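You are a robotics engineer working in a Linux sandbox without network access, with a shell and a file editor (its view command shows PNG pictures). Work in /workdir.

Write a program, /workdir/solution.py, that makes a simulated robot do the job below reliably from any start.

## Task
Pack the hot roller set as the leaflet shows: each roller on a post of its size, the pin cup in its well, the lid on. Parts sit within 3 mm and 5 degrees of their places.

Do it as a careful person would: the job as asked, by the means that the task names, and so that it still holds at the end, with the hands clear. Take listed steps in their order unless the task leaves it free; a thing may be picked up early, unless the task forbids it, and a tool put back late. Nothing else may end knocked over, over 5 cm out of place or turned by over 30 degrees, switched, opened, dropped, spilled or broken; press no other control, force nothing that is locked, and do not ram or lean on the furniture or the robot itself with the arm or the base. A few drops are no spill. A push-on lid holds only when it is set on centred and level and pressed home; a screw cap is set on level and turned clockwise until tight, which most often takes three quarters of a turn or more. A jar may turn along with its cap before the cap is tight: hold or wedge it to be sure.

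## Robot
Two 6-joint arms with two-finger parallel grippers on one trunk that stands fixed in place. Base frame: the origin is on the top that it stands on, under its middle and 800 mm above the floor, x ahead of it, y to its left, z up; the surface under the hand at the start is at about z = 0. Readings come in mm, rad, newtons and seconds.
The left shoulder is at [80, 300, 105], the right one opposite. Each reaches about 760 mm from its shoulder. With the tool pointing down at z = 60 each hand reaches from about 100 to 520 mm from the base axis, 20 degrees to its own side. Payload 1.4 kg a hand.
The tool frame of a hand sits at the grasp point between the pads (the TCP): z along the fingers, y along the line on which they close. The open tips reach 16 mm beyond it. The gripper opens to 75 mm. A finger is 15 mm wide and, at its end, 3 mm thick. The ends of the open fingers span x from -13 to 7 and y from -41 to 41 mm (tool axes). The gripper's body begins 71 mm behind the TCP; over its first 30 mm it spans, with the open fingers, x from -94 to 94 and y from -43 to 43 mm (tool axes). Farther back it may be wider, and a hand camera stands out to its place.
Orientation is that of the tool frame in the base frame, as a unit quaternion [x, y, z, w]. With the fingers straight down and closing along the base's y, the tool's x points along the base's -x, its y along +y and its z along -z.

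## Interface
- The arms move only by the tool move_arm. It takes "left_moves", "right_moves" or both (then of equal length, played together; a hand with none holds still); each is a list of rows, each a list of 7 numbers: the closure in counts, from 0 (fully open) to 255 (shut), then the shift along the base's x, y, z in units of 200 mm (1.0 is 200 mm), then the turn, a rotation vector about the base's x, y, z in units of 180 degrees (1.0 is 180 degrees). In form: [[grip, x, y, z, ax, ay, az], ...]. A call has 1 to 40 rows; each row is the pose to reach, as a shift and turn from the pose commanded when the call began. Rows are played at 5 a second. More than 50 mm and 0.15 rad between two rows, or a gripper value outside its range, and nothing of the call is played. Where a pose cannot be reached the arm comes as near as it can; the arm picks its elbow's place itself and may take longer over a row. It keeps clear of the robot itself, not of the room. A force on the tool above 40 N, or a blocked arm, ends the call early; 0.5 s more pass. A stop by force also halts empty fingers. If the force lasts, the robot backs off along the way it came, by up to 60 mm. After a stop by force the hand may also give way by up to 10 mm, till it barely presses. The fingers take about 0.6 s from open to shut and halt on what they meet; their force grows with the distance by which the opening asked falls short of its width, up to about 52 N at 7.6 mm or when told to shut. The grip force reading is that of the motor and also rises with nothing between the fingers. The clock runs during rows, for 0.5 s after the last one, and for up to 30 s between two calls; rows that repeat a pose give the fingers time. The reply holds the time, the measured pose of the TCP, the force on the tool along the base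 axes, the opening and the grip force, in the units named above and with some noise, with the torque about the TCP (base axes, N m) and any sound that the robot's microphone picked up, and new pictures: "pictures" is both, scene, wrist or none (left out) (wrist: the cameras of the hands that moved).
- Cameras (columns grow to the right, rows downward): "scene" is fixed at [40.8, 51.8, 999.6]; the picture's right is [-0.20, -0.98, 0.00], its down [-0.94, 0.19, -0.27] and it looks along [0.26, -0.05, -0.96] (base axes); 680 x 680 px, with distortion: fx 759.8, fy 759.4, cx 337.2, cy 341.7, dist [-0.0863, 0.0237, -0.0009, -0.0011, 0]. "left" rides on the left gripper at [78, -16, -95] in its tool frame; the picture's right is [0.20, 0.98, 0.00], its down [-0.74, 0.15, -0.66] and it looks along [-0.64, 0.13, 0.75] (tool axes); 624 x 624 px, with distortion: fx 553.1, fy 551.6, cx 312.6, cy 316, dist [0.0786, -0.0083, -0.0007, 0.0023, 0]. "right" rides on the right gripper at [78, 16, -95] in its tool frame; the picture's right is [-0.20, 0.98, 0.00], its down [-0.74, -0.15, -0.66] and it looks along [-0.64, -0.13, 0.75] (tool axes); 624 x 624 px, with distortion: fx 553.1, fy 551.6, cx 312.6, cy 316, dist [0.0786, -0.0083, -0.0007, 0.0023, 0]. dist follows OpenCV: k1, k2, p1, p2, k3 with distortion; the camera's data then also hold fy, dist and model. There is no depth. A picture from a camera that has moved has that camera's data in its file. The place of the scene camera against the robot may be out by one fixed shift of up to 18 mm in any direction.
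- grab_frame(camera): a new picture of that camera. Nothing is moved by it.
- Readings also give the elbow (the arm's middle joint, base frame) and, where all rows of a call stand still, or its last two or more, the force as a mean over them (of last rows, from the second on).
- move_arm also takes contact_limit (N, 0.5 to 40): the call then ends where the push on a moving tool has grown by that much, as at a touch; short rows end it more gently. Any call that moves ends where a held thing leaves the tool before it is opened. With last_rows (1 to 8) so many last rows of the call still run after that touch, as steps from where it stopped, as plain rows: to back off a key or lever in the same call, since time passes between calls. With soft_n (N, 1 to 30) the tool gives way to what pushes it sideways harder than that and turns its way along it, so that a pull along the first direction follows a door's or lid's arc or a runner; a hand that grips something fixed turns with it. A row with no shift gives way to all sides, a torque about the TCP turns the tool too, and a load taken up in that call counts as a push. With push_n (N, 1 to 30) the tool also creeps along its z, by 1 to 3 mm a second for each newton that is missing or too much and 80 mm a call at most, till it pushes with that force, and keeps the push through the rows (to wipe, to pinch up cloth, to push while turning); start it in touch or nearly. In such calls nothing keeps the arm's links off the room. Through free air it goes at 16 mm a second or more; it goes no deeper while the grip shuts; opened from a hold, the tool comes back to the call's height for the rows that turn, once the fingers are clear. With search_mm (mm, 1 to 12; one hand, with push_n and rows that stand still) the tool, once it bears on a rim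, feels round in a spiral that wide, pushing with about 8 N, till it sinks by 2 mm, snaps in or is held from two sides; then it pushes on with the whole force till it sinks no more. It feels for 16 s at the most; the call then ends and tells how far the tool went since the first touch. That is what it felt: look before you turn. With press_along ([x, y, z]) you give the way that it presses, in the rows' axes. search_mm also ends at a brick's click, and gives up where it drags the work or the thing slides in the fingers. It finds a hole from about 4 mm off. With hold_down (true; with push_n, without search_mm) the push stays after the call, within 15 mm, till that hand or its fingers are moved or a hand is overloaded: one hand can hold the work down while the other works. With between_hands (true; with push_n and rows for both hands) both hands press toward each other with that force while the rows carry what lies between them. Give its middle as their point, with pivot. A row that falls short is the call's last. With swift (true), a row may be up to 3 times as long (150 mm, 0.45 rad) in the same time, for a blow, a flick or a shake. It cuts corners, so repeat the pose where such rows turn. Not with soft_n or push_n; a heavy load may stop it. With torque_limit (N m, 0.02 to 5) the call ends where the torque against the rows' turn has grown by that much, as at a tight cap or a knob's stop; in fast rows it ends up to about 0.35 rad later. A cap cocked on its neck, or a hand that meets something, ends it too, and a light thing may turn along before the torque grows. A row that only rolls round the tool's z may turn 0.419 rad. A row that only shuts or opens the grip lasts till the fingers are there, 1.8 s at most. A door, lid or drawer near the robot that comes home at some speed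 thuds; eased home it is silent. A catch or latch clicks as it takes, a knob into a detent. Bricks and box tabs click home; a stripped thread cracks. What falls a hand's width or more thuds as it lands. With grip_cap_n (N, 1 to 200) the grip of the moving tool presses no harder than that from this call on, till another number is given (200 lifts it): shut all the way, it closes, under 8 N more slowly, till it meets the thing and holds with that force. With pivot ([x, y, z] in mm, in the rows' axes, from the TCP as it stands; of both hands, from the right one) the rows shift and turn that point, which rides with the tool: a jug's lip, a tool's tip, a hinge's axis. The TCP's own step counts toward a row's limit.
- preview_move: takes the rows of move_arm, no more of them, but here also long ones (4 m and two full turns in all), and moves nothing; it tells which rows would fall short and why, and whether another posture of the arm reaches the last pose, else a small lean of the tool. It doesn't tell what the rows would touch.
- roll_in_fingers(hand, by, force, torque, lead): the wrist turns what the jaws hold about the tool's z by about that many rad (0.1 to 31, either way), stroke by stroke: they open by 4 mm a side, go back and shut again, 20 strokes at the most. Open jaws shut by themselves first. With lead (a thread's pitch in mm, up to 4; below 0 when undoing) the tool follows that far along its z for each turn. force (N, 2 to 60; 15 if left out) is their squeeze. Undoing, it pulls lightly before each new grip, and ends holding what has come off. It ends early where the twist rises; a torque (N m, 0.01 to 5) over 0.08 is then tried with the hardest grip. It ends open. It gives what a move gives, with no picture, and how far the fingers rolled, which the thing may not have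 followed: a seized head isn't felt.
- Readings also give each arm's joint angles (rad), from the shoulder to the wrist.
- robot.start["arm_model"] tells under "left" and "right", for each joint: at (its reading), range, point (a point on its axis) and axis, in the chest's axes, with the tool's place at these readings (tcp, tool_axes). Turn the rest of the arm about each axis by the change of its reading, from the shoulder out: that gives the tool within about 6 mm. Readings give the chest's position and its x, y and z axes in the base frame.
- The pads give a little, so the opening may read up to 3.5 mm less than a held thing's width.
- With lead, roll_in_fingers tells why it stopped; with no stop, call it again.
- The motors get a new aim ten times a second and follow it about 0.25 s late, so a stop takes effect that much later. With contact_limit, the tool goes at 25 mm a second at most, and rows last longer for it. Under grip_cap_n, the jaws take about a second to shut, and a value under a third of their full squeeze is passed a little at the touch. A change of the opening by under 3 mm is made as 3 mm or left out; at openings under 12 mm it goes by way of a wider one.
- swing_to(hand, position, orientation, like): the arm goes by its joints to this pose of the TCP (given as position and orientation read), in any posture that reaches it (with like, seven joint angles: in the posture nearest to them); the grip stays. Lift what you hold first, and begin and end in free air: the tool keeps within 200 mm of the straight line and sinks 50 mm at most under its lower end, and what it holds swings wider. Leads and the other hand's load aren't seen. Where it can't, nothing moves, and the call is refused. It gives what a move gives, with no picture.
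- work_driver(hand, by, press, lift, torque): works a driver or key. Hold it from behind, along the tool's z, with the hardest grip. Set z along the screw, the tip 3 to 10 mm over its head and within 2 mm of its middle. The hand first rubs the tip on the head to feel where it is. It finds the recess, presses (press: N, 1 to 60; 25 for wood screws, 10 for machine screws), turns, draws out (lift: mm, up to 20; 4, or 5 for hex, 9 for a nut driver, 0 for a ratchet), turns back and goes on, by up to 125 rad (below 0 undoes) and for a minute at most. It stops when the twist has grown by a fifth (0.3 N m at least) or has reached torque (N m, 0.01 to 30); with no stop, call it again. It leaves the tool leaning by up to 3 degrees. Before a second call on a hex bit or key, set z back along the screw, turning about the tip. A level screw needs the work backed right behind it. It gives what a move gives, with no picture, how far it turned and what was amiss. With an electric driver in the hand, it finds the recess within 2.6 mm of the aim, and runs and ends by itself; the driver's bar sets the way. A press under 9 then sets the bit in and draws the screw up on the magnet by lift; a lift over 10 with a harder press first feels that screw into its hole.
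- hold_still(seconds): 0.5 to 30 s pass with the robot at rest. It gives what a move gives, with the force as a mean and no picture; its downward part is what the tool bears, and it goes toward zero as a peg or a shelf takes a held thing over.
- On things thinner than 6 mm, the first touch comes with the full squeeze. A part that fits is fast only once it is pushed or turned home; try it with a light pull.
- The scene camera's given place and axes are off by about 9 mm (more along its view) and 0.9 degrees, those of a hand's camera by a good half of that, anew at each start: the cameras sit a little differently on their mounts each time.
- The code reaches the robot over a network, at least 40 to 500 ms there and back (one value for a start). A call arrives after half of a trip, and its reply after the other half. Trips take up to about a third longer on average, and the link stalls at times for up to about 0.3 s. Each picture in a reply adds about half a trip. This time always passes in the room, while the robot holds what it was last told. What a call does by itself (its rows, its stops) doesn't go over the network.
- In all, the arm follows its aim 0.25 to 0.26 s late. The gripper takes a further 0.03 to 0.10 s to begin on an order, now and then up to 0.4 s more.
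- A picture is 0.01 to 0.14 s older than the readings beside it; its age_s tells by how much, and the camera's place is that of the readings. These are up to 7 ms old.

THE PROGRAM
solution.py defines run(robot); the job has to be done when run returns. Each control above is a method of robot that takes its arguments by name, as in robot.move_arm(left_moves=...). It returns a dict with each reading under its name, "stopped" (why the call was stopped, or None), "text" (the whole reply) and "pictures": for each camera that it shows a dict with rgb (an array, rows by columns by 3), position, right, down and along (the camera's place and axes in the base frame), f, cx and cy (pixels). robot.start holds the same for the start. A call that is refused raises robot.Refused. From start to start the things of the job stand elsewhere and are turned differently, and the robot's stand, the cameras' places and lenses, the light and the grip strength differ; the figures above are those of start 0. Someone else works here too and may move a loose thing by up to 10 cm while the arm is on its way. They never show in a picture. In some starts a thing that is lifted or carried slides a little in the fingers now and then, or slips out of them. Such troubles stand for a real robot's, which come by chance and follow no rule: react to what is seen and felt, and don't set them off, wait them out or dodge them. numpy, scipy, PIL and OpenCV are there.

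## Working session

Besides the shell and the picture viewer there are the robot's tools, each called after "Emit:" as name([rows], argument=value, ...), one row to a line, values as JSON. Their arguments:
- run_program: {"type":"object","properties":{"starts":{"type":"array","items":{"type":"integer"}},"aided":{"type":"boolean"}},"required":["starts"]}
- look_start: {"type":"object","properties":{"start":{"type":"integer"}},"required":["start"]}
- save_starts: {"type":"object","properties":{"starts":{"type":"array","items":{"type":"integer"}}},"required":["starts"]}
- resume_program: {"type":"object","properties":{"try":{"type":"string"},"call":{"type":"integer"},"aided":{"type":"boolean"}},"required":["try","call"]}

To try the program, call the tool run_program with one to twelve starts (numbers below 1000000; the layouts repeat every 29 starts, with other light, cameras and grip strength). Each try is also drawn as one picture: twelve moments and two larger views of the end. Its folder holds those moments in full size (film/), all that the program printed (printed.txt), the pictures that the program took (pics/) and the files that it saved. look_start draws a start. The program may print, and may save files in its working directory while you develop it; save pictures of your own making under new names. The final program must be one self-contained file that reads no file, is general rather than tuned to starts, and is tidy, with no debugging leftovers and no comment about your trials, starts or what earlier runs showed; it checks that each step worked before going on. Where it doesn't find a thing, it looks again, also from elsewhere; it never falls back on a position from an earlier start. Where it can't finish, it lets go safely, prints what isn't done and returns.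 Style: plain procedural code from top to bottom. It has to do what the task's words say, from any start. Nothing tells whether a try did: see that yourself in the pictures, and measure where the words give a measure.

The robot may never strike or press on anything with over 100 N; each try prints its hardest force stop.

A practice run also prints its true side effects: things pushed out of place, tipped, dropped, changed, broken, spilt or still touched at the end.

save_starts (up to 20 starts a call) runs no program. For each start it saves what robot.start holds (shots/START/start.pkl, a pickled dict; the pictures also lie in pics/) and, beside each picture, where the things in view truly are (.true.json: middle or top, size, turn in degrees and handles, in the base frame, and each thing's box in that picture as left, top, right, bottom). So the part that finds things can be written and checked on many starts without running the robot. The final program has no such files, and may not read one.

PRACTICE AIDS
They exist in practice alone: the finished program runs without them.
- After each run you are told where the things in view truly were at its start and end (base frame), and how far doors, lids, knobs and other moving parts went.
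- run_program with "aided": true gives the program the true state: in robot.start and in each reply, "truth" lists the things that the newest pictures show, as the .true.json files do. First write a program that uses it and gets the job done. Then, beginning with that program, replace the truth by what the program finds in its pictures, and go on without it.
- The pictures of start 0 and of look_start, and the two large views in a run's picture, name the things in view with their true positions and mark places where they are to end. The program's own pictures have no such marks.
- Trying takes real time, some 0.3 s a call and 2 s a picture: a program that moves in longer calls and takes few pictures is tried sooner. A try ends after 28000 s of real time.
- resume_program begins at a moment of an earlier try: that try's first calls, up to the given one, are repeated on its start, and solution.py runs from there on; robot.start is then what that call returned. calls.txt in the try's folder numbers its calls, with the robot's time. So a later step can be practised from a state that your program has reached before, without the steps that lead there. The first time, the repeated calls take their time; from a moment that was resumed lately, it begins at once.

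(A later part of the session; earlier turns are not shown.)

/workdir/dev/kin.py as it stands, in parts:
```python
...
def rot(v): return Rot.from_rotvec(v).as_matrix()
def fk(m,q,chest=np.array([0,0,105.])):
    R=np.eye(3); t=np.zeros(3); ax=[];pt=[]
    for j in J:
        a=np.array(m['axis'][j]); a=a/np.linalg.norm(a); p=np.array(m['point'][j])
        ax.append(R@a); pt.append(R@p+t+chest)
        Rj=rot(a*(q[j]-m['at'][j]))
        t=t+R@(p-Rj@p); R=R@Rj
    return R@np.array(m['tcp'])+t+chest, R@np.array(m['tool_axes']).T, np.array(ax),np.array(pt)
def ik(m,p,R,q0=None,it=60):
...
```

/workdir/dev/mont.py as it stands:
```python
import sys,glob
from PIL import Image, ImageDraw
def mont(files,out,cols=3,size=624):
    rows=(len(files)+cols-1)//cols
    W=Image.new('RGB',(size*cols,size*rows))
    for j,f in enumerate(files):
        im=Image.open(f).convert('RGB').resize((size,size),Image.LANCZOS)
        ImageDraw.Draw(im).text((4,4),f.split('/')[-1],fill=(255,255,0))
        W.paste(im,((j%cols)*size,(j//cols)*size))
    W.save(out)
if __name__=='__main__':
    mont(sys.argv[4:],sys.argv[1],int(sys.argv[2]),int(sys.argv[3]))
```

```bash
cd /workdir; cat dev/trk.py
```

```text
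from vz import *
EZ=np.array([0,0,1.])
def unit(v): return v/np.maximum(np.linalg.norm(v,axis=-1,keepdims=True),1e-9)
def seg(a,b,n):
    a=np.array(a,float); b=np.array(b,float); t=(np.arange(n)[:,None]+.5)/n
    return np.c_[a+(b-a)*t,np.tile(unit(b-a),(n,1))]
def ring(x,y,z,r,n):
    a=(np.arange(n)+.5)*2*np.pi/n; c,s=np.cos(a),np.sin(a)
    return np.c_[x+r*c,y+r*s,np.full(n,z),-s,c,0*a]
def flanks(x,y,z0,r0,z1,r1,eye,n):
    v=eye[:2]-(x,y); d=np.linalg.norm(v); re=r0+(r1-r0)*(eye[2]-z0)/(z1-z0)
    b=np.arccos(np.clip(re/max(d,1e-6),-1,1)); a=np.arctan2(v[1],v[0]); out=[]
    for t in (a+b,a-b):
        c,s=np.cos(t),np.sin(t); e=seg((x+r0*c,y+r0*s,z0),(x+r1*c,y+r1*s,z1),n)
        if abs(re)>=d: e[:,:3]=np.nan
        out.append(e)
    return np.vstack(out)
def bevel(a,b,n1,n2,rho,eye,n):
    n1=np.array(n1,float); n2=np.array(n2,float)
    e=seg(a,b,n); e[:,:3]-=rho*(n1+n2); v=eye-e[0,:3]
    u1,u2=v@n1-rho,v@n2-rho
    if u1*u2>=0: e[:,:3]=np.nan; return e
    e[:,:3]+=rho*unit(abs(u2)*n1+abs(u1)*n2); return e
def rect(x,y,hx,hy,z,nx,ny,cut=0):
    return np.vstack([seg((x+s*hx,y-hy+cut,z),(x+s*hx,y+hy-cut,z),ny) for s in(1,-1)]+[seg((x-hx+cut,y+s*hy,z),(x+hx-cut,y+s*hy,z),nx) for s in(1,-1)])
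def brim(x,y,hx,hy,z,up,rho,eye,nx,ny,cut):
    return np.vstack([bevel((x+s*hx,y-hy+cut,z),(x+s*hx,y+hy-cut,z),(s,0,0),(0,0,up),rho,eye,ny) for s in(1,-1)]+[bevel((x-hx+cut,y+s*hy,z),(x+hx-cut,y+s*hy,z),(0,s,0),(0,0,up),rho,eye,nx) for s in(1,-1)])
def corners(x,y,hx,hy,z0,z1,rho,eye,n):
    return np.vstack([bevel((x+a*hx,y+b*hy,z0),(x+a*hx,y+b*hy,z1),(a,0,0),(0,b,0),rho,eye,n) for a in(1,-1) for b in(1,-1)])
G=dict(bx=85,by=125,bh=40,br=7,px=78,py=118,pxj=78,pyj=118,ph=46,pr=1.2,
 x0=45,x1=-3,x2=-45,y0=85,y1=30,y2=-25,r0=9,r1=7,r2=4.5,t0=7,t1=5,t2=2.5,top=94,taper=87,
 wy=-85,wx=0,wox=38.5,woy=21.5,wix=35.5,wiy=18.5,wh=56,
 R0=18,R1=14.5,R2=11,B0=17,B1=13.5,B2=10,D0=10,D1=8,D2=6,rh=62,f1=59,f0=3,fr=0.0,
 mx=150,my=395,gx=125,gy=375,lx=0,ly=0,sp=50,
 cx=34,cy=17,ch=40,cix=32,ciy=15,
 hx=30,hy=8,hh=106,hr=2,lh=88,Lx=122.5,Ly=82.5,Lr=1)
G.update(x0=44,x1=-4,x2=-46,r2=5,t0=6.5,t1=4.5,taper=89,wy=-84.5,wox=38,woy=22,wix=35,wiy=19,fr=1,f1=58,f2=61,f3=3,f0=3.5,f4=0.2,pf=46,ph=46,jh=38,bh=38,b0=1,px=79,py=119,pr=1,D0=9.7,D1=7.8,D2=5.8,ciy=15,cix=32)
G.update(ph=44,pf=44,px=78.5,py=118.5,jh=35.5,bh=36,br=8.5,b0=2.8,wox=37.7,wix=34.8,woy=22.3,wiy=19.3,wh=55.7,fr=.75,f0=2.4,f3=3.8,B1=13.65,B2=9.75,D0=9.8,D1=7.9,D2=5.9,mx=149.3,my=394.2,cfx=34,cfy=17,cdx=0,cdy=0)
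def m_case(g,eye):
    E=[('body',brim(0,0,g['bx'],g['by'],g['bh'],1,g['br'],eye,16,24,9)),('foot',brim(0,0,g['bx'],g['by'],g['b0'],-1,g['br'],eye,16,24,9)),
       ('bcorner',corners(0,0,g['bx'],g['by'],8,32,g['br'],eye,4)),
       ('plate',brim(0,0,g['px'],g['py'],g['ph'],1,g['pr'],eye,26,40,3)),('joint',rect(0,0,g['px'],g['py'],g['jh'],26,40,3)),
       ('wello',rect(g['wx'],g['wy'],g['wox'],g['woy'],g['wh'],14,8,1)),('welli',rect(g['wx'],g['wy'],g['wix'],g['wiy'],g['wh'],14,8,1))]
    S=[('box',(0,0,g['bh']/2),(g['bx']-2.5,g['by']-2.5,g['bh']/2-2.5)),('box',(0,0,g['ph']/2),(g['px']-.6,g['py']-.6,g['ph']/2-.6)),('box',(g['wx'],g['wy'],40),(g['wox']-.4,g['woy']-.4,g['wh']-40.4))]
    for i in range(3):
        for j in range(3):
            x,y,r,t=g[f'x{i}'],g[f'y{j}'],g[f'r{i}'],g[f't{i}']
            E+=[('ptop',ring(x,y,g['top'],t,12)),('pside',flanks(x,y,g['ph']+2,r,g['taper']-1,r,eye,8)),('ptaper',flanks(x,y,g['taper'],r,g['top'],t,eye,2)),('pfoot',ring(x,y,g['pf'],r,10))]
            S+=[('cyl',(x,y,g['ph']-5,g['taper']),r-.3),('cyl',(x,y,g['ph'],g['top']-.3),t)]
    return E,S
def m_roller(g,eye,i):
    R,B,D=g[f'R{i}'],g[f'B{i}'],g[f'D{i}']
    E=[('disc',ring(0,0,g['rh'],D,16)),('rtop',ring(0,0,g['rh'],R-g['fr'],24)),('rtop3',ring(0,0,g['f2'],R,24)),('rfoot3',ring(0,0,g['f3'],R,20)),('rtop2',ring(0,0,g['f1'],R,24)),('rside',flanks(0,0,5,B,56,B,eye,10)),('rfoot2',ring(0,0,g['f0'],B,20)),('rfoot',ring(0,0,g['f4'],R,20))]
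    S=[('cyl',(0,0,0,g['rh']-1),B-.3),('cyl',(0,0,g['f1']+.1,g['rh']-.2),R-g['fr']-.3),('cyl',(0,0,g['f1']+.1,g['f2']-.1),R-.15),('cyl',(0,0,0.4,g['f0']-.3),R-.3)]
    return E,S
def m_mat(g,eye):
    E=[('mat',rect(0,0,g['mx'],g['my'],0,30,70,3))]
    for k in range(6): E.append(('~x',seg((g['lx']+g['gx']-k*g['sp'],-375,0),(g['lx']+g['gx']-k*g['sp'],375,0),70)))
    for k in range(16): E.append(('~y',seg((-125,g['ly']+g['gy']-k*g['sp'],0),(125,g['ly']+g['gy']-k*g['sp'],0),25)))
    return E,[]
def m_cup(g,eye):
    x,y=g['cdx'],g['cdy']
    return [('cupo',rect(x,y,g['cx'],g['cy'],g['ch'],14,8,1)),('cupi',rect(x,y,g['cix'],g['ciy'],g['ch'],14,8,1)),('cupf',rect(x,y,g['cfx'],g['cfy'],0,14,8,1)),('cupc',np.vstack([seg((x+a*g['cfx'],y+b*g['cfy'],0),(x+a*g['cx'],y+b*g['cy'],g['ch']),8) for a in(1,-1) for b in(1,-1)]))],[('box',(x,y,g['ch']/2),(g['cfx']-.5,g['cfy']-.5,g['ch']/2-.3))]
def hidden(P,eye,solid):
    d=P-eye
    with np.errstate(all='ignore'):
        if solid[0]=='box':
            c,h=np.array(solid[1]),np.array(solid[2]); a,b=(c-h-eye)/d,(c+h-eye)/d
            lo,hi=np.minimum(a,b).max(1),np.maximum(a,b).min(1)
        else:
            x,y,z0,z1=solid[1]; o=eye[:2]-(x,y); A=(d[:,:2]**2).sum(1); B=d[:,:2]@o; s=np.sqrt(B*B-A*(o@o-solid[2]**2))
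            a,b=(z0-eye[2])/d[:,2],(z1-eye[2])/d[:,2]
            lo,hi=np.maximum((-B-s)/A,np.minimum(a,b)),np.minimum((-B+s)/A,np.maximum(a,b))
        return (lo<hi)&(lo<1)&(hi>0)
def scene(g,things,eye,vis=True):
    Es=[];names=[];solids=[]
    for kind,p,R in things:
        e=R.T@(eye-p)
        E,S={'case':m_case,'mat':m_mat,'cup':m_cup}[kind](g,e) if isinstance(kind,str) else m_roller(g,e,kind)
        for n,a in E:
            Es.append(np.c_[a[:,:3]@R.T+p,a[:,3:]@R.T]); names+=[n]*len(a)
        solids.append((p,R,e,S))
    E=np.vstack(Es)
    if not vis: return E
    ok=np.isfinite(E).all(1)
    for p,R,e,S in solids:
        Pl=(E[:,:3]-p)@R
        for s in S: ok&=~hidden(Pl,e,s)
    return E,np.array(names),ok
def feat(rgb):
    return cv2.GaussianBlur(np.sqrt(rgb.astype(np.float32)/255+0.02),(0,0),0.8)
def profiles(img,uv,nrm,L,ridge):
    s=np.arange(-L-3,L+4,dtype=np.float32); tan=nrm[:,::-1]*(1,-1); acc=0
    for t in(-1.5,0,1.5):
        q=(uv[:,None]+s[None,:,None]*nrm[:,None]+t*tan[:,None]).astype(np.float32)
        acc=acc+cv2.remap(img,q[...,0],q[...,1],cv2.INTER_LINEAR,borderMode=cv2.BORDER_REPLICATE)/3
    m=np.linalg.norm(acc[:,4:-2]-acc[:,2:-4],axis=2)/2
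    g=acc.sum(2)/1.73; r=(g[:,3:-3]-np.maximum(g[:,:-6],g[:,6:])*.5-(g[:,:-6]+g[:,6:])*.25)/2
    return np.where(ridge[:,None],np.maximum(r,0),m)
def peaks(m,K=4):
    a,b,c=m[:,:-2],m[:,1:-1],m[:,2:]
    st=np.where((b>a)&(b>=c),b,0); off=np.arange(b.shape[1])-(b.shape[1]-1)/2+np.clip(.5*(a-c)/np.minimum(a-2*b+c,-1e-9),-.5,.5)
    k=np.argsort(-st,1)[:,:K]
    return np.take_along_axis(off,k,1),np.take_along_axis(st,k,1)
def in_view(c,E,mask):
    uv=project(c,np.nan_to_num(E[:,:3])); z=(E[:,:3]-c['p'])@c['R'][:,2]
    t=project(c,np.nan_to_num(E[:,:3]+E[:,3:]*.1))-uv; nrm=unit(t[:,::-1]*(1,-1))
    H,W=mask.shape; ok=(z>20)&(uv[:,0]>3)&(uv[:,0]<W-4)&(uv[:,1]>3)&(uv[:,1]<H-4)
    ij=np.clip(uv,0,W-1).astype(int); ok&=mask[ij[:,1],ij[:,0]]
    return uv,nrm,ok
def track(c,img,mask,g,things,spans=(12,8,5,3),M0=0.008):
    for L in spans:
        E,names,ok=scene(g,things,c['p']); uv,nrm,o2=in_view(c,E,mask); ok&=o2
        E,uv,nrm,nm=E[ok],uv[ok],nrm[ok],names[ok]
        off,st=peaks(profiles(img,uv,nrm,L,np.char.startswith(nm,'~'))); sc=st**2/(st**2+M0**2)
        h=np.array([.1,.1,.1,1e-3,1e-3,1e-3]); J=np.stack([((project(moved(c,np.eye(6)[k]*h[k]),E[:,:3])-uv)*nrm).sum(1)/h[k] for k in range(6)],1)
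        x=np.zeros(6); Pi=np.diag(1/np.array([10,10,10,.05,.05,.05])**2)
        for sg in np.geomspace(L/2,max(.6,L/6),8):
            r=off-(J@x)[:,None]; w=sc*np.exp(-.5*(r/sg)**2); w/=w.sum(1,keepdims=True)+.15
            W=w.sum(1)/sg**2; H=J.T@(J*W[:,None])+Pi; x=np.linalg.solve(H,J.T@((w*off).sum(1)/sg**2))
        c=moved(c,x)
    return c,dict(ok=ok,uv=uv,nrm=nrm,w=w.sum(1),off=(w*off).sum(1)/(w.sum(1)+1e-9),res=(w*r).sum(1)/(w.sum(1)+1e-9),names=nm,cov=np.linalg.inv(H))
def oriented(img):
    gx=cv2.Sobel(img,cv2.CV_32F,1,0,scale=1/8); gy=cv2.Sobel(img,cv2.CV_32F,0,1,scale=1/8)
    xx,xy,yy=[cv2.GaussianBlur(v.sum(2),(0,0),1.2) for v in(gx*gx,gx*gy,gy*gy)]
    an=np.sqrt((xx-yy)**2+4*xy*xy); s=1/(an+0.012**2)
    return np.dstack([(xx-yy)*s,2*xy*s])
def coarse(c,img,mask,g,things,sd,rng,cov=None):
    O=oriented(img)*mask[...,None]; H,W=mask.shape
    E,names,ok=scene(g,things,c['p']); uv=project(c,np.nan_to_num(E[:,:3])); ok&=(np.abs(uv-W/2)<W/2+60).all(1)&((E[:,:3]-c['p'])@c['R'][:,2]>20)&~np.char.startswith(names,'~')
    E=E[ok]; E=E[rng.permutation(len(E))[:500]]; uv,nrm,_=in_view(c,E,mask); d2=np.c_[nrm[:,0]**2-nrm[:,1]**2,2*nrm[:,0]*nrm[:,1]].astype(np.float32)
    h=np.array([.1,.1,.1,1e-3,1e-3,1e-3]); J=np.stack([(project(moved(c,np.eye(6)[k]*h[k]),E[:,:3])-uv)/h[k] for k in range(6)],0).reshape(6,-1).astype(np.float32)
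    X=rng.multivariate_normal(np.zeros(6),cov,4000); Ci=np.linalg.inv(cov)
    for sg,keep,sh in((8,60,.3),(6,40,.2),(4,30,.12),(3,20,.08),(2,10,.04),(1.5,1,0)):
        B=cv2.GaussianBlur(O,(0,0),sg); q=(X.astype(np.float32)@J).reshape(len(X),-1,2)+uv.astype(np.float32)
        v=cv2.remap(B,q,None,cv2.INTER_NEAREST); s=(v*d2).sum((1,2))
        X=X[np.argsort(-s)[:keep]]
        if keep>1: X=np.vstack([X,np.repeat(X,1500//keep,0)+sh*rng.multivariate_normal(np.zeros(6),cov,1500//keep*keep)])
    return moved(c,X[0])
def things_of(truth):
    T=[]
    for t in truth:
        if 'size' not in t: continue
        p=np.array(t['centre'],float); n=t['name']
        if n=='roller case': p[2]=5; T.append(('case',p,np.eye(3))); T.append(('mat',p.copy(),np.eye(3)))
        if 'hair roller' in n and t['tilt']==0: p[2]=t['foot_top_z'][0]; T.append(('lms'.index(n[0]),p,np.eye(3)))
        if n=='pin cup' and t['tilt']==0: p[2]=t['foot_top_z'][0]; T.append(('cup',p,rot([0,0,np.radians(t['yaw']+90)])))
    return T
def draw(rgb,c,g,things,mask,k=2):
    E,names,ok=scene(g,things,c['p']); uv,nrm,o2=in_view(c,E,mask); ok&=o2
    im=cv2.resize(rgb,None,fx=k,fy=k,interpolation=cv2.INTER_CUBIC)
    for u,n in zip(uv[ok],nrm[ok]):
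        t=n[::-1]*(1,-1)*2; a=((u+.5)*k-.5+t)*16; b=((u+.5)*k-.5-t)*16
        cv2.line(im,tuple(a.astype(int)),tuple(b.astype(int)),(0,255,0),1,cv2.LINE_AA,4)
    return im
```

```bash
cd /workdir; cat dev/g12.py dev/g13.py dev/g14.py; cat dev/e3.py; python3 -c "
import pickle
g=pickle.load(open('dev/g.pkl','rb')); print({k:round(float(v),2) for k,v in g.items()})
s=pickle.load(open('shots/0/start.pkl','rb')); print(s['arm_model'])
"; ls runs/003_start0 runs/003_start0/pics; cat shots/0/pics/*scene.true.json | head -c 3000
```

```text
from trk import *
import kin
np.set_printoptions(precision=2,suppress=True,linewidth=190)
A=pickle.load(open('views.pkl','rb'))
def grav(m,q):
    P,F,ax,pt=kin.fk(m,q)
    ms=[((pt[1]+pt[2])/2,1.2,2),((pt[2]+pt[3])/2,0.9,3),(pt[4],0.5,4),(P+F@np.array([-30,0,-110]),0.9,6)]
    return np.array([sum(np.cross(c-pt[j],[0,0,-9.81e-3*w])@ax[j] for c,w,n in ms if j<n) for j in range(6)])
def tw(a,p,c): return np.r_[np.cross(a,c-p),200*a]
sets=[]
for run in ('004_start26','004_start36','004_start38'):
  L=pickle.load(open(f'../runs/{run}/log.pkl','rb')); ts=[d['time_s'] for d in L]
  for h in('right','left'):
    W=[v for v in A if v['run']==run and v['h']==h and v['q']>.55 and v['n']>300]; m=W[0]['model']
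    rows=[]; Y=[]
    for v in W:
        q=np.array(v['d'][h+'_joint angles']); P,F,ax,pt=kin.fk(m,q); c=v['c0']['p']; qq=q[kin.J]
        d=(q-np.array(L[ts.index(v['d']['time_s'])-1][h+'_joint angles']))[kin.J]
        Jq=np.array([tw(a,p,c) for a,p in zip(ax,pt)]).T; gv=grav(m,q)
        tq=np.cross(ax,P-pt)@np.array(v['d'][h+'_force'])/1000+ax@np.array(v['d'][h+'_ft_torque'])
        B=dict(off=Jq*.05,tool=np.array([np.r_[F[:,k]*6,0,0,0] for k in range(3)]+[tw(F[:,k],P,c)*.04 for k in range(3)]).T,
          base=np.array([np.r_[np.eye(3)[k]*6,0,0,0] for k in range(3)]+[tw(np.eye(3)[k],pt[0],c)*.02 for k in range(3)]).T,
          gain=Jq*(qq-np.array(m['at'])[kin.J])*.02,lash=Jq*np.tanh(d/.02)*.005,flex=Jq*gv*.005,tq=Jq*tq*.01,
          sin=np.c_[Jq*np.sin(qq),Jq*np.cos(qq)]*.02,sin2=np.c_[Jq*np.sin(2*qq),Jq*np.cos(2*qq)]*.01,
          link=np.array([np.r_[unit(pt[k+1]-pt[k])*3,0,0,0] for k in range(5)]).T)
        rows.append(B); Y.append(np.r_[v['c']['p']-c,200*Rot.from_matrix(v['c']['R']@v['c0']['R'].T).as_rotvec()])
    sets.append((run,h,rows,np.array(Y),W))
def fit(keys,show=False):
    out=[]
    for run,h,rows,Y,W in sets:
        X=np.array([np.hstack([B[k] for k in keys]) for B in rows]); n=X.shape[2]; r=[]
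        for i in range(len(Y)):
            Xi=np.delete(X,i,0).reshape(-1,n); x=np.linalg.solve(Xi.T@Xi+.5*np.eye(n),Xi.T@np.delete(Y,i,0).ravel()); r.append(Y[i]-X[i]@x)
        r=np.array(r); out.append((np.sqrt((r[:,:3]**2).sum(1).mean()),np.sqrt((r[:,3:]**2).sum(1).mean())*.286))
        if show:
            k0=0; print(run,h)
            for k in keys: n=rows[0][k].shape[1]; print('    ',k,x[k0:k0+n]); k0+=n
    print(keys,np.array(out).T.round(2).tolist())
if __name__=='__main__':
  for keys in (['off','tool'],['tool','base'],['off','tool','base'],['off','tool','base','lash'],['off','tool','base','tq'],['off','tool','base','lash','gain'],['off','tool','base','lash','flex'],['off','tool','base','lash','link'],['off','tool','lash','sin'],['off','tool','base','lash','sin'],['off','tool','base','lash','sin','sin2','flex']): fit(keys)
from trk import *
np.set_printoptions(precision=2,suppress=True,linewidth=190)
def nominal(h,pic):
    s=-1 if h=='left' else 1
    c=cam_of(pic); R=np.array([[-.203*s,.979,0],[-.738,-.153*s,-.657],[-.644,-.133*s,.753]]).T; u,_,vt=np.linalg.svd(R)
    return dict(c,R=u@vt,p=np.array([78,16.*s,-95]))
L=pickle.load(open('../runs/004_start26/log.pkl','rb')); c=nominal('left',L[0]['pictures']['left'])
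def tri(c,side,obs):
    r=least_squares(lambda P:np.ravel([project(c,P+(0,side*w/2,0))-u for w,u in obs]),np.array([0,0,0.])); return r.x,np.abs(r.fun).max().round(1)
c=moved(c,np.array([-3.5,-5,-4.5,0,0,0]))
if __name__=='__main__':
  for n,s,o in [('tipA',-1,[(75,(178,199)),(50,(231,209)),(25,(285,219)),(0,(340,229))]),('tipB',1,[(75,(499,257)),(50,(450,248)),(25,(402,240)),(0,(346,229))]),
   ('kinkA',-1,[(75,(120,263)),(50,(186,275)),(25,(250,286)),(0,(315,296))]),('kink2A',-1,[(25,(92,456)),(0,(197,466))]),('farB',1,[(75,(478,291)),(50,(429,285)),(25,(383,278))]),
   ('baseinA',-1,[(75,(30,507)),(50,(136,517)),(25,(240,528)),(0,(343,540))]),('baseoutA',-1,[(25,(75,506)),(0,(184,518))]),('lineA',-1,[(75,(63,452)),(50,(158,463)),(25,(248,473)),(0,(346,484))]),('rail',1,[(75,(400,560)),(50,(312,548)),(25,(212,539)),(0,(112,528))])]:
    print(n,*tri(c,s,o))
  for u in [(478,291),(470,350),(457,562)]:
    d=rays(c,[u])[0]; print(u,c['p']+d*(37.5-c['p'][1])/d[1])
from g13 import *
from PIL import Image
F=dict(xn=7,zt=16,t0=2.2,t1=6.7,z1=-9.5,xn1=7,xn2=13,t2=23,z2=-55,xf0=-4,xf1=-44,y1=0,y0=0,xk=-9,zk=8)
def model(f,w):
    E=[]
    for s in(1,-1):
        y=lambda t:s*(w/2+t)
        E+=[seg((f['xn'],y(f['t0']),f['zt']-1),(f['xn1'],y(f['t1']),f['z1']),16),seg((f['xn1'],y(f['t1']),f['z1']),(f['xn2'],y(f['t2']),f['z2']),16),
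            seg((f['xn'],y(0.3),f['zt']),(f['xn'],y(f['t0']-.3),f['zt']),5)]
        if w>45: E+=[seg((f['xn']-1,y(f['y0']),f['zt']),(f['xf0'],y(f['y0']),f['zt']),8),seg((f['xf0'],y(f['y0']),f['zt']),(f['xf1'],y(f['y1']),-30),24)]
    return np.vstack(E)
cams=[]
for i in range(40):
    s=pickle.load(open(f'../shots/{i}/start.pkl','rb'))
    for h in('left','right'): cams.append(dict(h=h,c0=nominal(h,s['pictures'][h]),pics=[(75,s['pictures'][h]['rgb'])]))
for run in ('004_start26','004_start36','004_start38'):
    L=pickle.load(open(f'../runs/{run}/log.pkl','rb'))
    for h in('left','right'): cams.append(dict(h=h,c0=nominal(h,L[0]['pictures'][h]),pics=[(d[h+'_gripper_width'],d['pictures'][h]['rgb']) for d in L if d['tag']=='fingers' and h in d['pictures']][::-1]))
rng=np.random.default_rng(0); mask=np.ones((624,624),bool); sd=np.array([3,3,3,.005,.005,.005]); hh=np.array([.1,.1,.1,1e-3,1e-3,1e-3])
for C in cams:
    C['img']=[feat(r) for w,r in C['pics']]
    E=model(F,75); c=C['c0']; uv,nrm,ok=in_view(c,E,mask); d2=np.c_[nrm[:,0]**2-nrm[:,1]**2,2*nrm[:,0]*nrm[:,1]].astype(np.float32); O=oriented(C['img'][0])
    J=np.stack([(project(moved(c,np.eye(6)[k]*hh[k]),E[:,:3])-uv)/hh[k] for k in range(6)],0).reshape(6,-1).astype(np.float32)
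    X=rng.normal(size=(4000,6))*sd*1.3
    for sg,keep,sh in((6,60,.3),(4,40,.2),(3,20,.1),(2,1,0)):
        q=(X.astype(np.float32)@J).reshape(len(X),-1,2)+uv.astype(np.float32); s=(cv2.remap(cv2.GaussianBlur(O,(0,0),sg),q,None,cv2.INTER_NEAREST)*d2).sum((1,2))
        X=X[np.argsort(-s)[:keep]]
        if keep>1: X=np.repeat(X,30,0)+sh*sd*rng.normal(size=(30*keep,6))
    C['x']=X[0]
free=[k for k in F if k not in('xk','zk')]
for it,L in enumerate((10,8,6,5,4,4,3,3,3,3,3,3)):
    A=np.eye(len(free))*.3; b=np.zeros(len(free)); keep=[]
    for C in cams:
        c=moved(C['c0'],C['x']); Jc=[];Jg=[];W=[];Rr=[]
        for (w,_),img in zip(C['pics'],C['img']):
            E=model(F,w); uv,nrm,ok=in_view(c,E,mask); off,st=peaks(profiles(img,uv,nrm,L,np.zeros(len(uv),bool))); sc=st**2/(st**2+.012**2)
            ww=sc*np.exp(-.5*(off/(L/2.5))**2); ww/=ww.sum(1,keepdims=True)+.15; ww*=ok[:,None]
            W.append(ww.sum(1)); Rr.append((ww*off).sum(1)/(ww.sum(1)+1e-9))
            Jc.append(np.stack([((project(moved(c,np.eye(6)[k]*hh[k]),E[:,:3])-uv)*nrm).sum(1)/hh[k] for k in range(6)],1))
            Jg.append(np.stack([((project(c,model(dict(F,**{k:F[k]+.02}),w)[:,:3])-uv)*nrm).sum(1)/.02 for k in free],1))
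        Jc=np.vstack(Jc);Jg=np.vstack(Jg);W=np.hstack(W);Rr=np.hstack(Rr); C['q']=W.mean(); C['rms']=np.sqrt((W*Rr**2).sum()/W.sum())
        Hcc=Jc.T@(Jc*W[:,None])+np.diag(1/sd**2); bc=Jc.T@(W*Rr)-C['x']/sd**2; Hcg=Jc.T@(Jg*W[:,None]); K=np.linalg.solve(Hcc,Hcg)
        A+=Jg.T@(Jg*W[:,None])-Hcg.T@K; b+=Jg.T@(W*Rr)-K.T@bc; keep.append((np.linalg.solve(Hcc,bc),K))
    d=np.linalg.solve(A,b)
    for k,x in zip(free,d): F[k]+=x
    for C,(u,K) in zip(cams,keep): C['x']=C['x']+u-K@d
print({k:round(float(v),2) for k,v in F.items()}); X=np.array([C['x'] for C in cams]); print(X.mean(0)*[1,1,1,57,57,57],X.std(0)*[1,1,1,57,57,57]); print(np.sort([C['q'] for C in cams])[:10],np.median([C['rms'] for C in cams]))
print(X[-6:]*[1,1,1,57,57,57])
ims=[]
for C in cams[0:3]+cams[-1:]:
    im=C['pics'][0][1].copy()
    for u in project(moved(C['c0'],C['x']),model(F,75)[:,:3]): cv2.circle(im,tuple(u.round().astype(int)),1,(0,255,0),-1)
    ims.append(im[150:560])
Image.fromarray(np.vstack([np.hstack(ims[:2]),np.hstack(ims[2:])])).save('/tmp/a.png')
def run(robot):
    keep(robot.start,'start')
    try:
        rng=np.random.default_rng(1)
        for h in ('left','right'):
            sg=1 if h=='left' else -1
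            go(robot,h,(300,300*sg,190),aim(h,(300,300*sg),20),tag='up')
            go(robot,h,(330,30*sg,165),aim(h,(330,30*sg),22),tag='up')
            if h=='left':
              for d in ((0,1,0),(0,-1,0),(0,0,-1),(0,0,1)):
                for k in range(10): rel(robot,h,np.array(d)*1.5,tag='small',hold=0)
              for k in range(4): rel(robot,h,(0,0,0),tag='still',hold=4)
            for k in range(25):
                p=np.array([330,30*sg,165])+rng.uniform(-1,1,3)*(40,60,20)
                go(robot,h,p,aim(h,p,rng.uniform(20,28),rng.uniform(-15,15)),tag='mid',hold=1)
                if k%5==0:
                    for j in range(4): go(robot,h,p,tag='fix',hold=1)
            go(robot,h,(200,480*sg,190),aim(h,(200,480*sg),15),tag='park')
    finally:
        dump()
{'bx': 85.03, 'by': 125.0, 'bh': 36.09, 'br': 8.33, 'px': 78.34, 'py': 118.38, 'pxj': 78.0, 'pyj': 118.0, 'ph': 43.81, 'pr': 1.0, 'x0': 44.0, 'x1': -4.04, 'x2': -46.04, 'y0': 84.96, 'y1': 29.97, 'y2': -25.03, 'r0': 8.96, 'r1': 6.92, 'r2': 4.93, 't0': 6.51, 't1': 4.48, 't2': 2.46, 'top': 94.02, 'taper': 89.0, 'wy': -84.49, 'wx': 0.08, 'wox': 37.84, 'woy': 22.31, 'wix': 34.79, 'wiy': 19.28, 'wh': 55.61, 'R0': 18.07, 'R1': 14.57, 'R2': 11.08, 'B0': 17.12, 'B1': 13.67, 'B2': 9.61, 'D0': 9.78, 'D1': 7.91, 'D2': 5.9, 'rh': 62.0, 'f1': 57.94, 'f0': 2.52, 'fr': 0.63, 'mx': 149.34, 'my': 394.41, 'gx': 125.0, 'gy': 375.0, 'lx': -0.01, 'ly': 0.0, 'sp': 50.0, 'cx': 33.79, 'cy': 16.79, 'ch': 39.51, 'cix': 31.53, 'ciy': 14.62, 'hx': 30.0, 'hy': 8.0, 'hh': 106.0, 'hr': 2.0, 'lh': 88.0, 'Lx': 122.5, 'Ly': 82.5, 'Lr': 1.0, 'f2': 61.02, 'f3': 3.83, 'f4': 0.21, 'pf': 43.79, 'jh': 35.45, 'b0': 2.87, 'cfx': 33.49, 'cfy': 16.96, 'cdx': -0.03, 'cdy': 0.18}
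{'left': {'at': [0.0082, 0.44227, 0.0, 1.33553, 1.3844, 1.56399, 0.0089], 'range': [[-2.58309, 3.01942], [-1.53589, 2.05949], [0.0, 0.0], [0.03491, 3.05433], [-1.53589, 1.53589], [0.03491, 3.10669], [-2.05949, 2.05949]], 'point': [[60.0, 300.0, -40.9], [80.0, 299.8, 0.0], [80.0, 299.8, 0.0], [193.0, 298.9, 238.6], [445.1, 296.8, 247.0], [483.1, 296.5, 172.2], [442.8, 296.6, 137.7]], 'axis': [[0.0, 0.0, -1.0], [0.0082, 1.0, 0.0], [0.0, 0.0, 0.0], [0.0082, 1.0, 0.0], [0.0082, 1.0, 0.0], [0.9998, -0.0082, -0.0206], [0.0207, 0.0067, 0.9998]], 'slides': [False, False, False, False, False, False, False], 'tcp': [396.1, 295.7, 7.7], 'tool_axes': [[-0.9998, -0.0007, 0.0207], [-0.0009, 1.0, -0.0067], [-0.0207, -0.0067, -0.9998]]}, 'right': {'at': [0.00873, 0.46094, 0.0, 1.28491, 1.4296, 1.56242, 0.01222], 'range': [[-2.58309, 3.01942], [-1.53589, 2.05949], [0.0, 0.0], [0.03491, 3.05433], [-1.53589, 1.53589], [0.03491, 3.10669], [-2.05949, 2.05949]], 'point': [[60.0, -300.0, -40.9], [80.0, -299.8, 0.0], [80.0, -299.8, 0.0], [197.4, -298.8, 236.5], [449.1, -296.6, 252.9], [486.1, -296.3, 177.6], [445.4, -296.4, 143.7]], 'axis': [[0.0, 0.0, 1.0], [-0.0087, 1.0, 0.0], [0.0, 0.0, 0.0], [-0.0087, 1.0, 0.0], [-0.0087, 1.0, 0.0], [-0.9994, -0.0087, 0.0339], [-0.0339, 0.0081, -0.9994]], 'slides': [False, False, False, False, False, False, False], 'tcp': [397.0, -295.1, 14.3], 'tool_axes': [[-0.9994, 0.0036, 0.034], [0.0038, 1.0, 0.0079], [-0.0339, 0.0081, -0.9994]]}}
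runs/003_start0:
calls.txt
film
film.png
log.pkl
pics
printed.txt
solution.py

runs/003_start0/pics:
000_left.json
000_left.png
000_right.json
000_right.png
000_scene.json
000_scene.png
001_right.json
001_right.png
002_right.json
002_right.png
003_right.json
003_right.png
005_right.json
005_right.png
006_right.json
006_right.png
007_right.json
007_right.png
009_right.json
009_right.png
010_left.json
010_left.png
011_left.json
011_left.png
013_left.json
013_left.png
014_left.json
014_left.png
015_left.json
015_left.png
017_scene.json
017_scene.png
{"time_s": 0.0, "things": [{"name": "roller case", "centre": [303.0, -100.0, 52.0], "size": [250.0, 170.0, 94.0], "yaw": -90.0, "tilt": 0, "foot_top_z": [5.0, 99.0], "box": [301, 254, 513, 413]}, {"name": "large hair roller", "centre": [223.0, 90.0, 36.0], "size": [36.0, 36.0, 62.0], "yaw": -90.0, "tilt": 0, "foot_top_z": [5.0, 67.0], "box": [258, 399, 290, 436]}, {"name": "large hair roller", "centre": [303.0, 230.0, 36.0], "size": [36.0, 36.0, 62.0], "yaw": -90.0, "tilt": 0, "foot_top_z": [5.0, 67.0], "box": [136, 360, 175, 398]}, {"name": "large hair roller", "centre": [383.0, 160.0, 36.0], "size": [36.0, 36.0, 62.0], "yaw": -90.0, "tilt": 0, "foot_top_z": [5.0, 67.0], "box": [182, 290, 217, 331]}, {"name": "medium hair roller", "centre": [223.0, 160.0, 36.0], "size": [29.0, 29.0, 62.0], "yaw": -90.0, "tilt": 0, "foot_top_z": [5.0, 67.0], "box": [204, 413, 235, 444]}, {"name": "medium hair roller", "centre": [303.0, 90.0, 36.0], "size": [29.0, 29.0, 62.0], "yaw": -90.0, "tilt": 0, "foot_top_z": [5.0, 67.0], "box": [249, 341, 276, 375]}, {"name": "medium hair roller", "centre": [383.0, 230.0, 36.0], "size": [29.0, 29.0, 62.0], "yaw": -90.0, "tilt": 0, "foot_top_z": [5.0, 67.0], "box": [131, 303, 163, 338]}, {"name": "small hair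 roller", "centre": [223.0, 230.0, 36.0], "size": [22.0, 22.0, 62.0], "yaw": -90.0, "tilt": 0, "foot_top_z": [5.0, 67.0], "box": [150, 427, 178, 452]}, {"name": "small hair roller", "centre": [383.0, 90.0, 36.0], "size": [22.0, 22.0, 62.0], "yaw": -90.0, "tilt": 0, "foot_top_z": [5.0, 67.0], "box": [241, 285, 263, 316]}, {"name": "small hair roller", "centre": [303.0, 160.0, 36.0], "size": [22.0, 22.0, 62.0], "yaw": -90.0, "tilt": 0, "foot_top_z": [5.0, 67.0], "box": [197, 354, 221, 382]}, {"name": "pin cup", "centre": [181.0, -30.0, 25.0], "size": [34.0, 68.0, 40.0], "yaw": -180.0, "tilt": 0, "foot_top_z": [5.0, 45.0], "box": [345, 412, 404, 453]}, {"name": "clear roller lid", "centre": [303.0, -365.0, 58.0], "size": [245.0, 165.0, 106.0], "yaw": -180.0, "tilt": 0, "foot_top_z": [5.0, 111.0], "box": [511, 187, 642, 395]}, {"name": "grey work mat", "centre": [303.0, -100.0, 3.0], "size": [790.0, 300.0, 5.0], "yaw": -90.0, "tilt": 0, "foot_top_z": [0.0, 5.0], "box": [100, 191, 687, 507]}, {"name": "roller leaflet", "centre": [567.0, -100.0, 133.0], "size": [420.0, 193.0, 265.0], "yaw": -90.0, "tilt": 0, "foot_top_z": [0.0, 265.0], "box": [177, -9, 539, 253]}]}
```

View /workdir/start0/pics/000_scene.png

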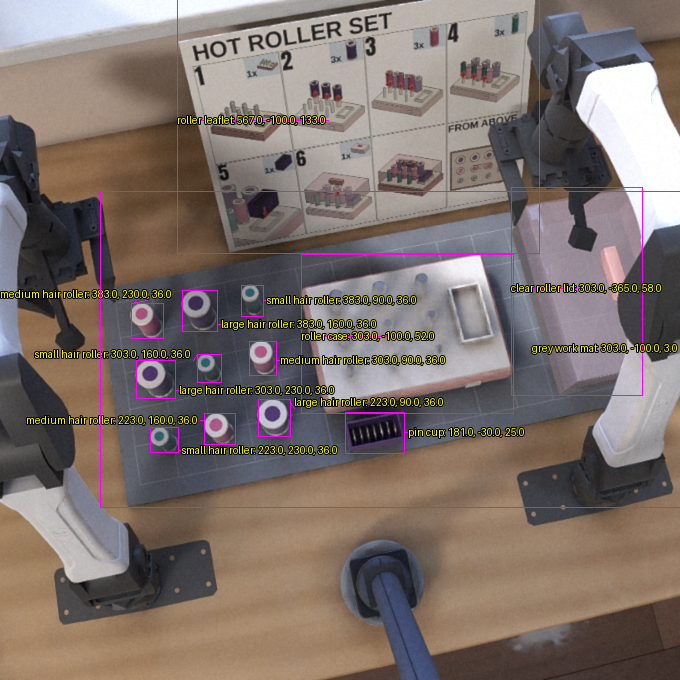

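```bash
cd /workdir/dev; cat f1.py; python3 - <<'E'
import pickle,numpy as np,kin
from scipy.spatial.transform import Rotation as Rot
np.set_printoptions(precision=2,suppress=True,linewidth=190)
L=pickle.load(open('../runs/005_start0/log.pkl','rb')); m=L[0]['arm_model']
for h in('left','right'):
    e=[]
    for d in L:
        p,R,_,_=kin.fk(m[h],np.array(d[h+'_joint angles'])); e.append(np.r_[p-d[h+'_position'],np.degrees(Rot.from_matrix(R@Rot.from_quat(d[h+'_orientation']).as_matrix().T).as_rotvec())])
    print(h,np.mean(e,0),np.std(e,0),np.abs(e).max(0))
print([ (d['tag'],d['left_position']) for d in L if d['tag']=='still'])
L=pickle.load(open('../runs/003_start0/log.pkl','rb'))
print(L[1]['pictures']['right']['position'],L[1]['pictures']['right']['right'],L[1]['right_orientation'],L[1]['pictures']['right'].keys())
E
python3 mont.py /tmp/a.png 3 520 ../runs/003_start0/pics/00{1,2,3,5,6,7}_right.png
```

```text
import kin, pickle, numpy as np
from kin import Rot, rot
from PIL import Image, ImageDraw
np.set_printoptions(precision=2,suppress=True,linewidth=190)
im=Image.new('RGB',(1800,800),'white'); dr=ImageDraw.Draw(im); row=0
for run in ('005_start0','005_start2'):
  L=pickle.load(open(f'../runs/{run}/log.pkl','rb'))
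  for h in('left','right'):
    m=L[0]['arm_model'][h]; P,R,_,_=kin.fk(m,L[0][h+'_joint angles']); q0=np.array(L[0][h+'_joint angles']); D=[]
    for d in L[1:]:
        if d['cmd'][0]!=h: continue
        P=P+d['cmd'][1]; R=rot(d['cmd'][2])@R
        q=np.array(d[h+'_joint angles']); qc,e=kin.ik(m,P,R,q)
        Pm,F,ax,pt=kin.fk(m,q); tq=np.cross(ax,Pm-pt)@np.array(d[h+'_force'])/1000+ax@np.array(d[h+'_ft_torque'])
        lag=np.degrees(qc-q)[kin.J]; mv=np.degrees(q-q0)[kin.J]; q0=q
        if run=='005_start0' and h=='left' and d['tag'] in('small','still'): print(d['tag'],d['cmd'][1],'err',P-d[h+'_position'],'lag',lag,'mv',mv)
        if d['tag']=='fix' and run=='005_start0': print(d['cmd'][1],end=' ')
        if d['tag'] in('mid','fix','up'): D.append((lag,mv,tq))
    for j in range(6):
        dr.rectangle([j*300,row*200,j*300+295,row*200+195],outline='gray'); dr.line([j*300,row*200+100,j*300+295,row*200+100],fill='gray')
        for lag,mv,tq in D:
            u,w=j*300+150+np.arcsinh(mv[j]*2)*35,row*200+100-lag[j]*50; dr.ellipse([u-3,w-3,u+3,w+3],fill='red' if tq[j]>0 else 'blue')
    A=np.array(D); print('\n',run,h,'Nm/deg',[round(np.polyfit(A[:,0,j],A[:,2,j],1)[0],2) for j in range(6)],'corr',[round(np.corrcoef(A[:,0,j],A[:,2,j])[0,1],2) for j in range(6)])
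    row+=1
im.save('/tmp/a.png')
left [-0.07  0.05  0.03  0.01  0.01  0.  ] [0.25 0.23 0.25 0.06 0.07 0.07] [0.6  0.73 0.69 0.14 0.16 0.21]
right [ 0.2   0.01  0.11  0.02 -0.05  0.03] [0.22 0.16 0.2  0.04 0.07 0.04] [0.55 0.58 0.92 0.17 0.15 0.14]
[('still', [325.6, 32.5, 164.2]), ('still', [325.6, 32.4, 164.3]), ('still', [325.6, 32.4, 164.3]), ('still', [325.6, 32.3, 164.4])]
[ 203.1 -281.   240.5] [0.2  0.98 0.06] [0.001, 0.992, 0.002, 0.129] dict_keys(['position', 'right', 'down', 'along', 'f', 'cx', 'cy', 'fy', 'dist', 'model', 'age_s', 'rgb'])
```

View /tmp/a.png

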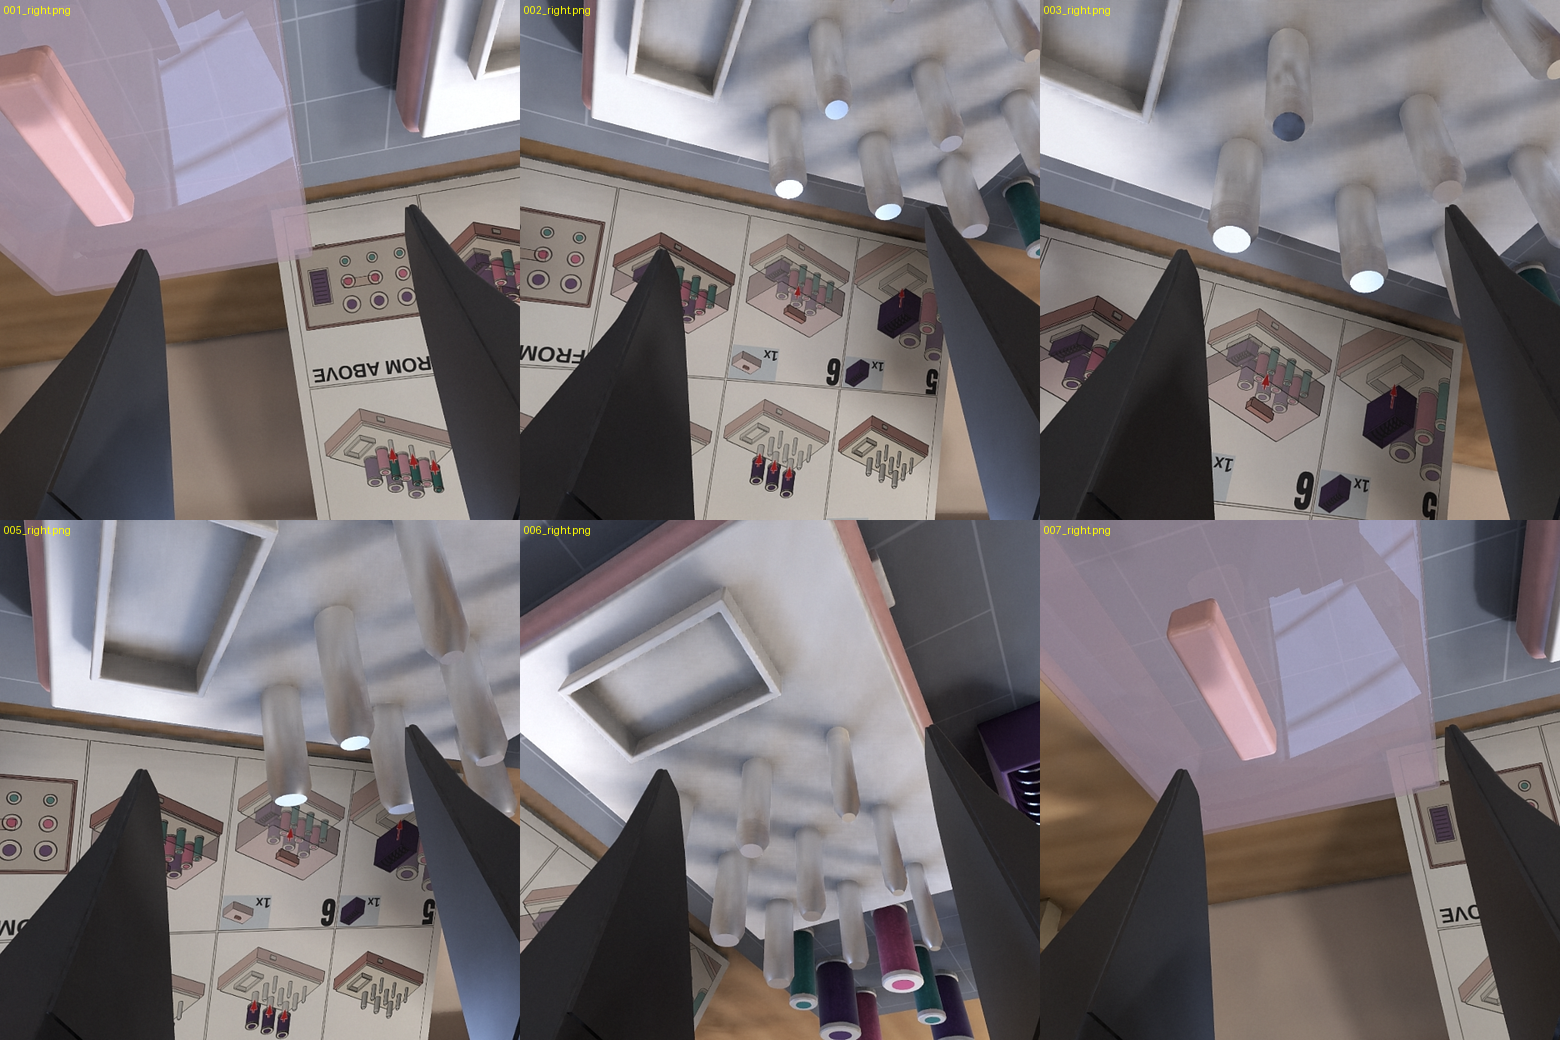

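```bash
cd /workdir/dev; python3 - <<'E'
import kin, pickle, numpy as np
from kin import Rot, rot
np.set_printoptions(precision=2,suppress=True,linewidth=190)
from scipy.optimize import least_squares
for run in ('005_start0','005_start2'):
  L=pickle.load(open(f'../runs/{run}/log.pkl','rb'))
  for h in('left','right'):
    m=L[0]['arm_model'][h]; P,R,_,_=kin.fk(m,L[0][h+'_joint angles']); q0=np.array(L[0][h+'_joint angles']); QC=[];Q=[];T=[]
    for d in L[1:]:
        if d['cmd'][0]!=h: continue
        P=P+d['cmd'][1]; R=rot(d['cmd'][2])@R
        q=np.array(d[h+'_joint angles']); qc,e=kin.ik(m,P,R,q); QC.append(qc[kin.J]); Q.append(q[kin.J]); T.append(d['tag'])
    QC=np.degrees(QC);Q=np.degrees(Q); out=[]
    for j in range(6):
        f=lambda x:np.clip(Q[1:-2,j],QC[2:-1,j]-x[0]-x[1],QC[2:-1,j]-x[0]+x[1])-Q[2:-1,j]
        r=least_squares(f,[0,.3]); out.append([*r.x,r.fun.std()])
    print(run,h,np.array(out).T)
E
```

```text
005_start0 left [[ 0.05  0.04 -0.23 -0.02  0.01  0.02]
 [ 0.24  0.72  0.69  0.52  0.39  0.37]
 [ 0.1   0.13  0.27  0.21  0.09  0.12]]
005_start0 right [[-0.04 -0.08 -0.06 -0.06 -0.06 -0.1 ]
 [ 0.2   0.65  0.55  0.39  0.45  0.45]
 [ 0.1   0.19  0.26  0.18  0.1   0.09]]
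005_start2 left [[ 0.03  0.07 -0.27  0.04 -0.02 -0.04]
 [ 0.21  0.68  0.62  0.49  0.4   0.43]
 [ 0.06  0.11  0.17  0.14  0.08  0.08]]
005_start2 right [[ 0.05  0.13 -0.36  0.18  0.04  0.01]
 [ 0.23  0.6   0.56  0.46  0.49  0.35]
 [ 0.08  0.14  0.2   0.19  0.09  0.1 ]]
```

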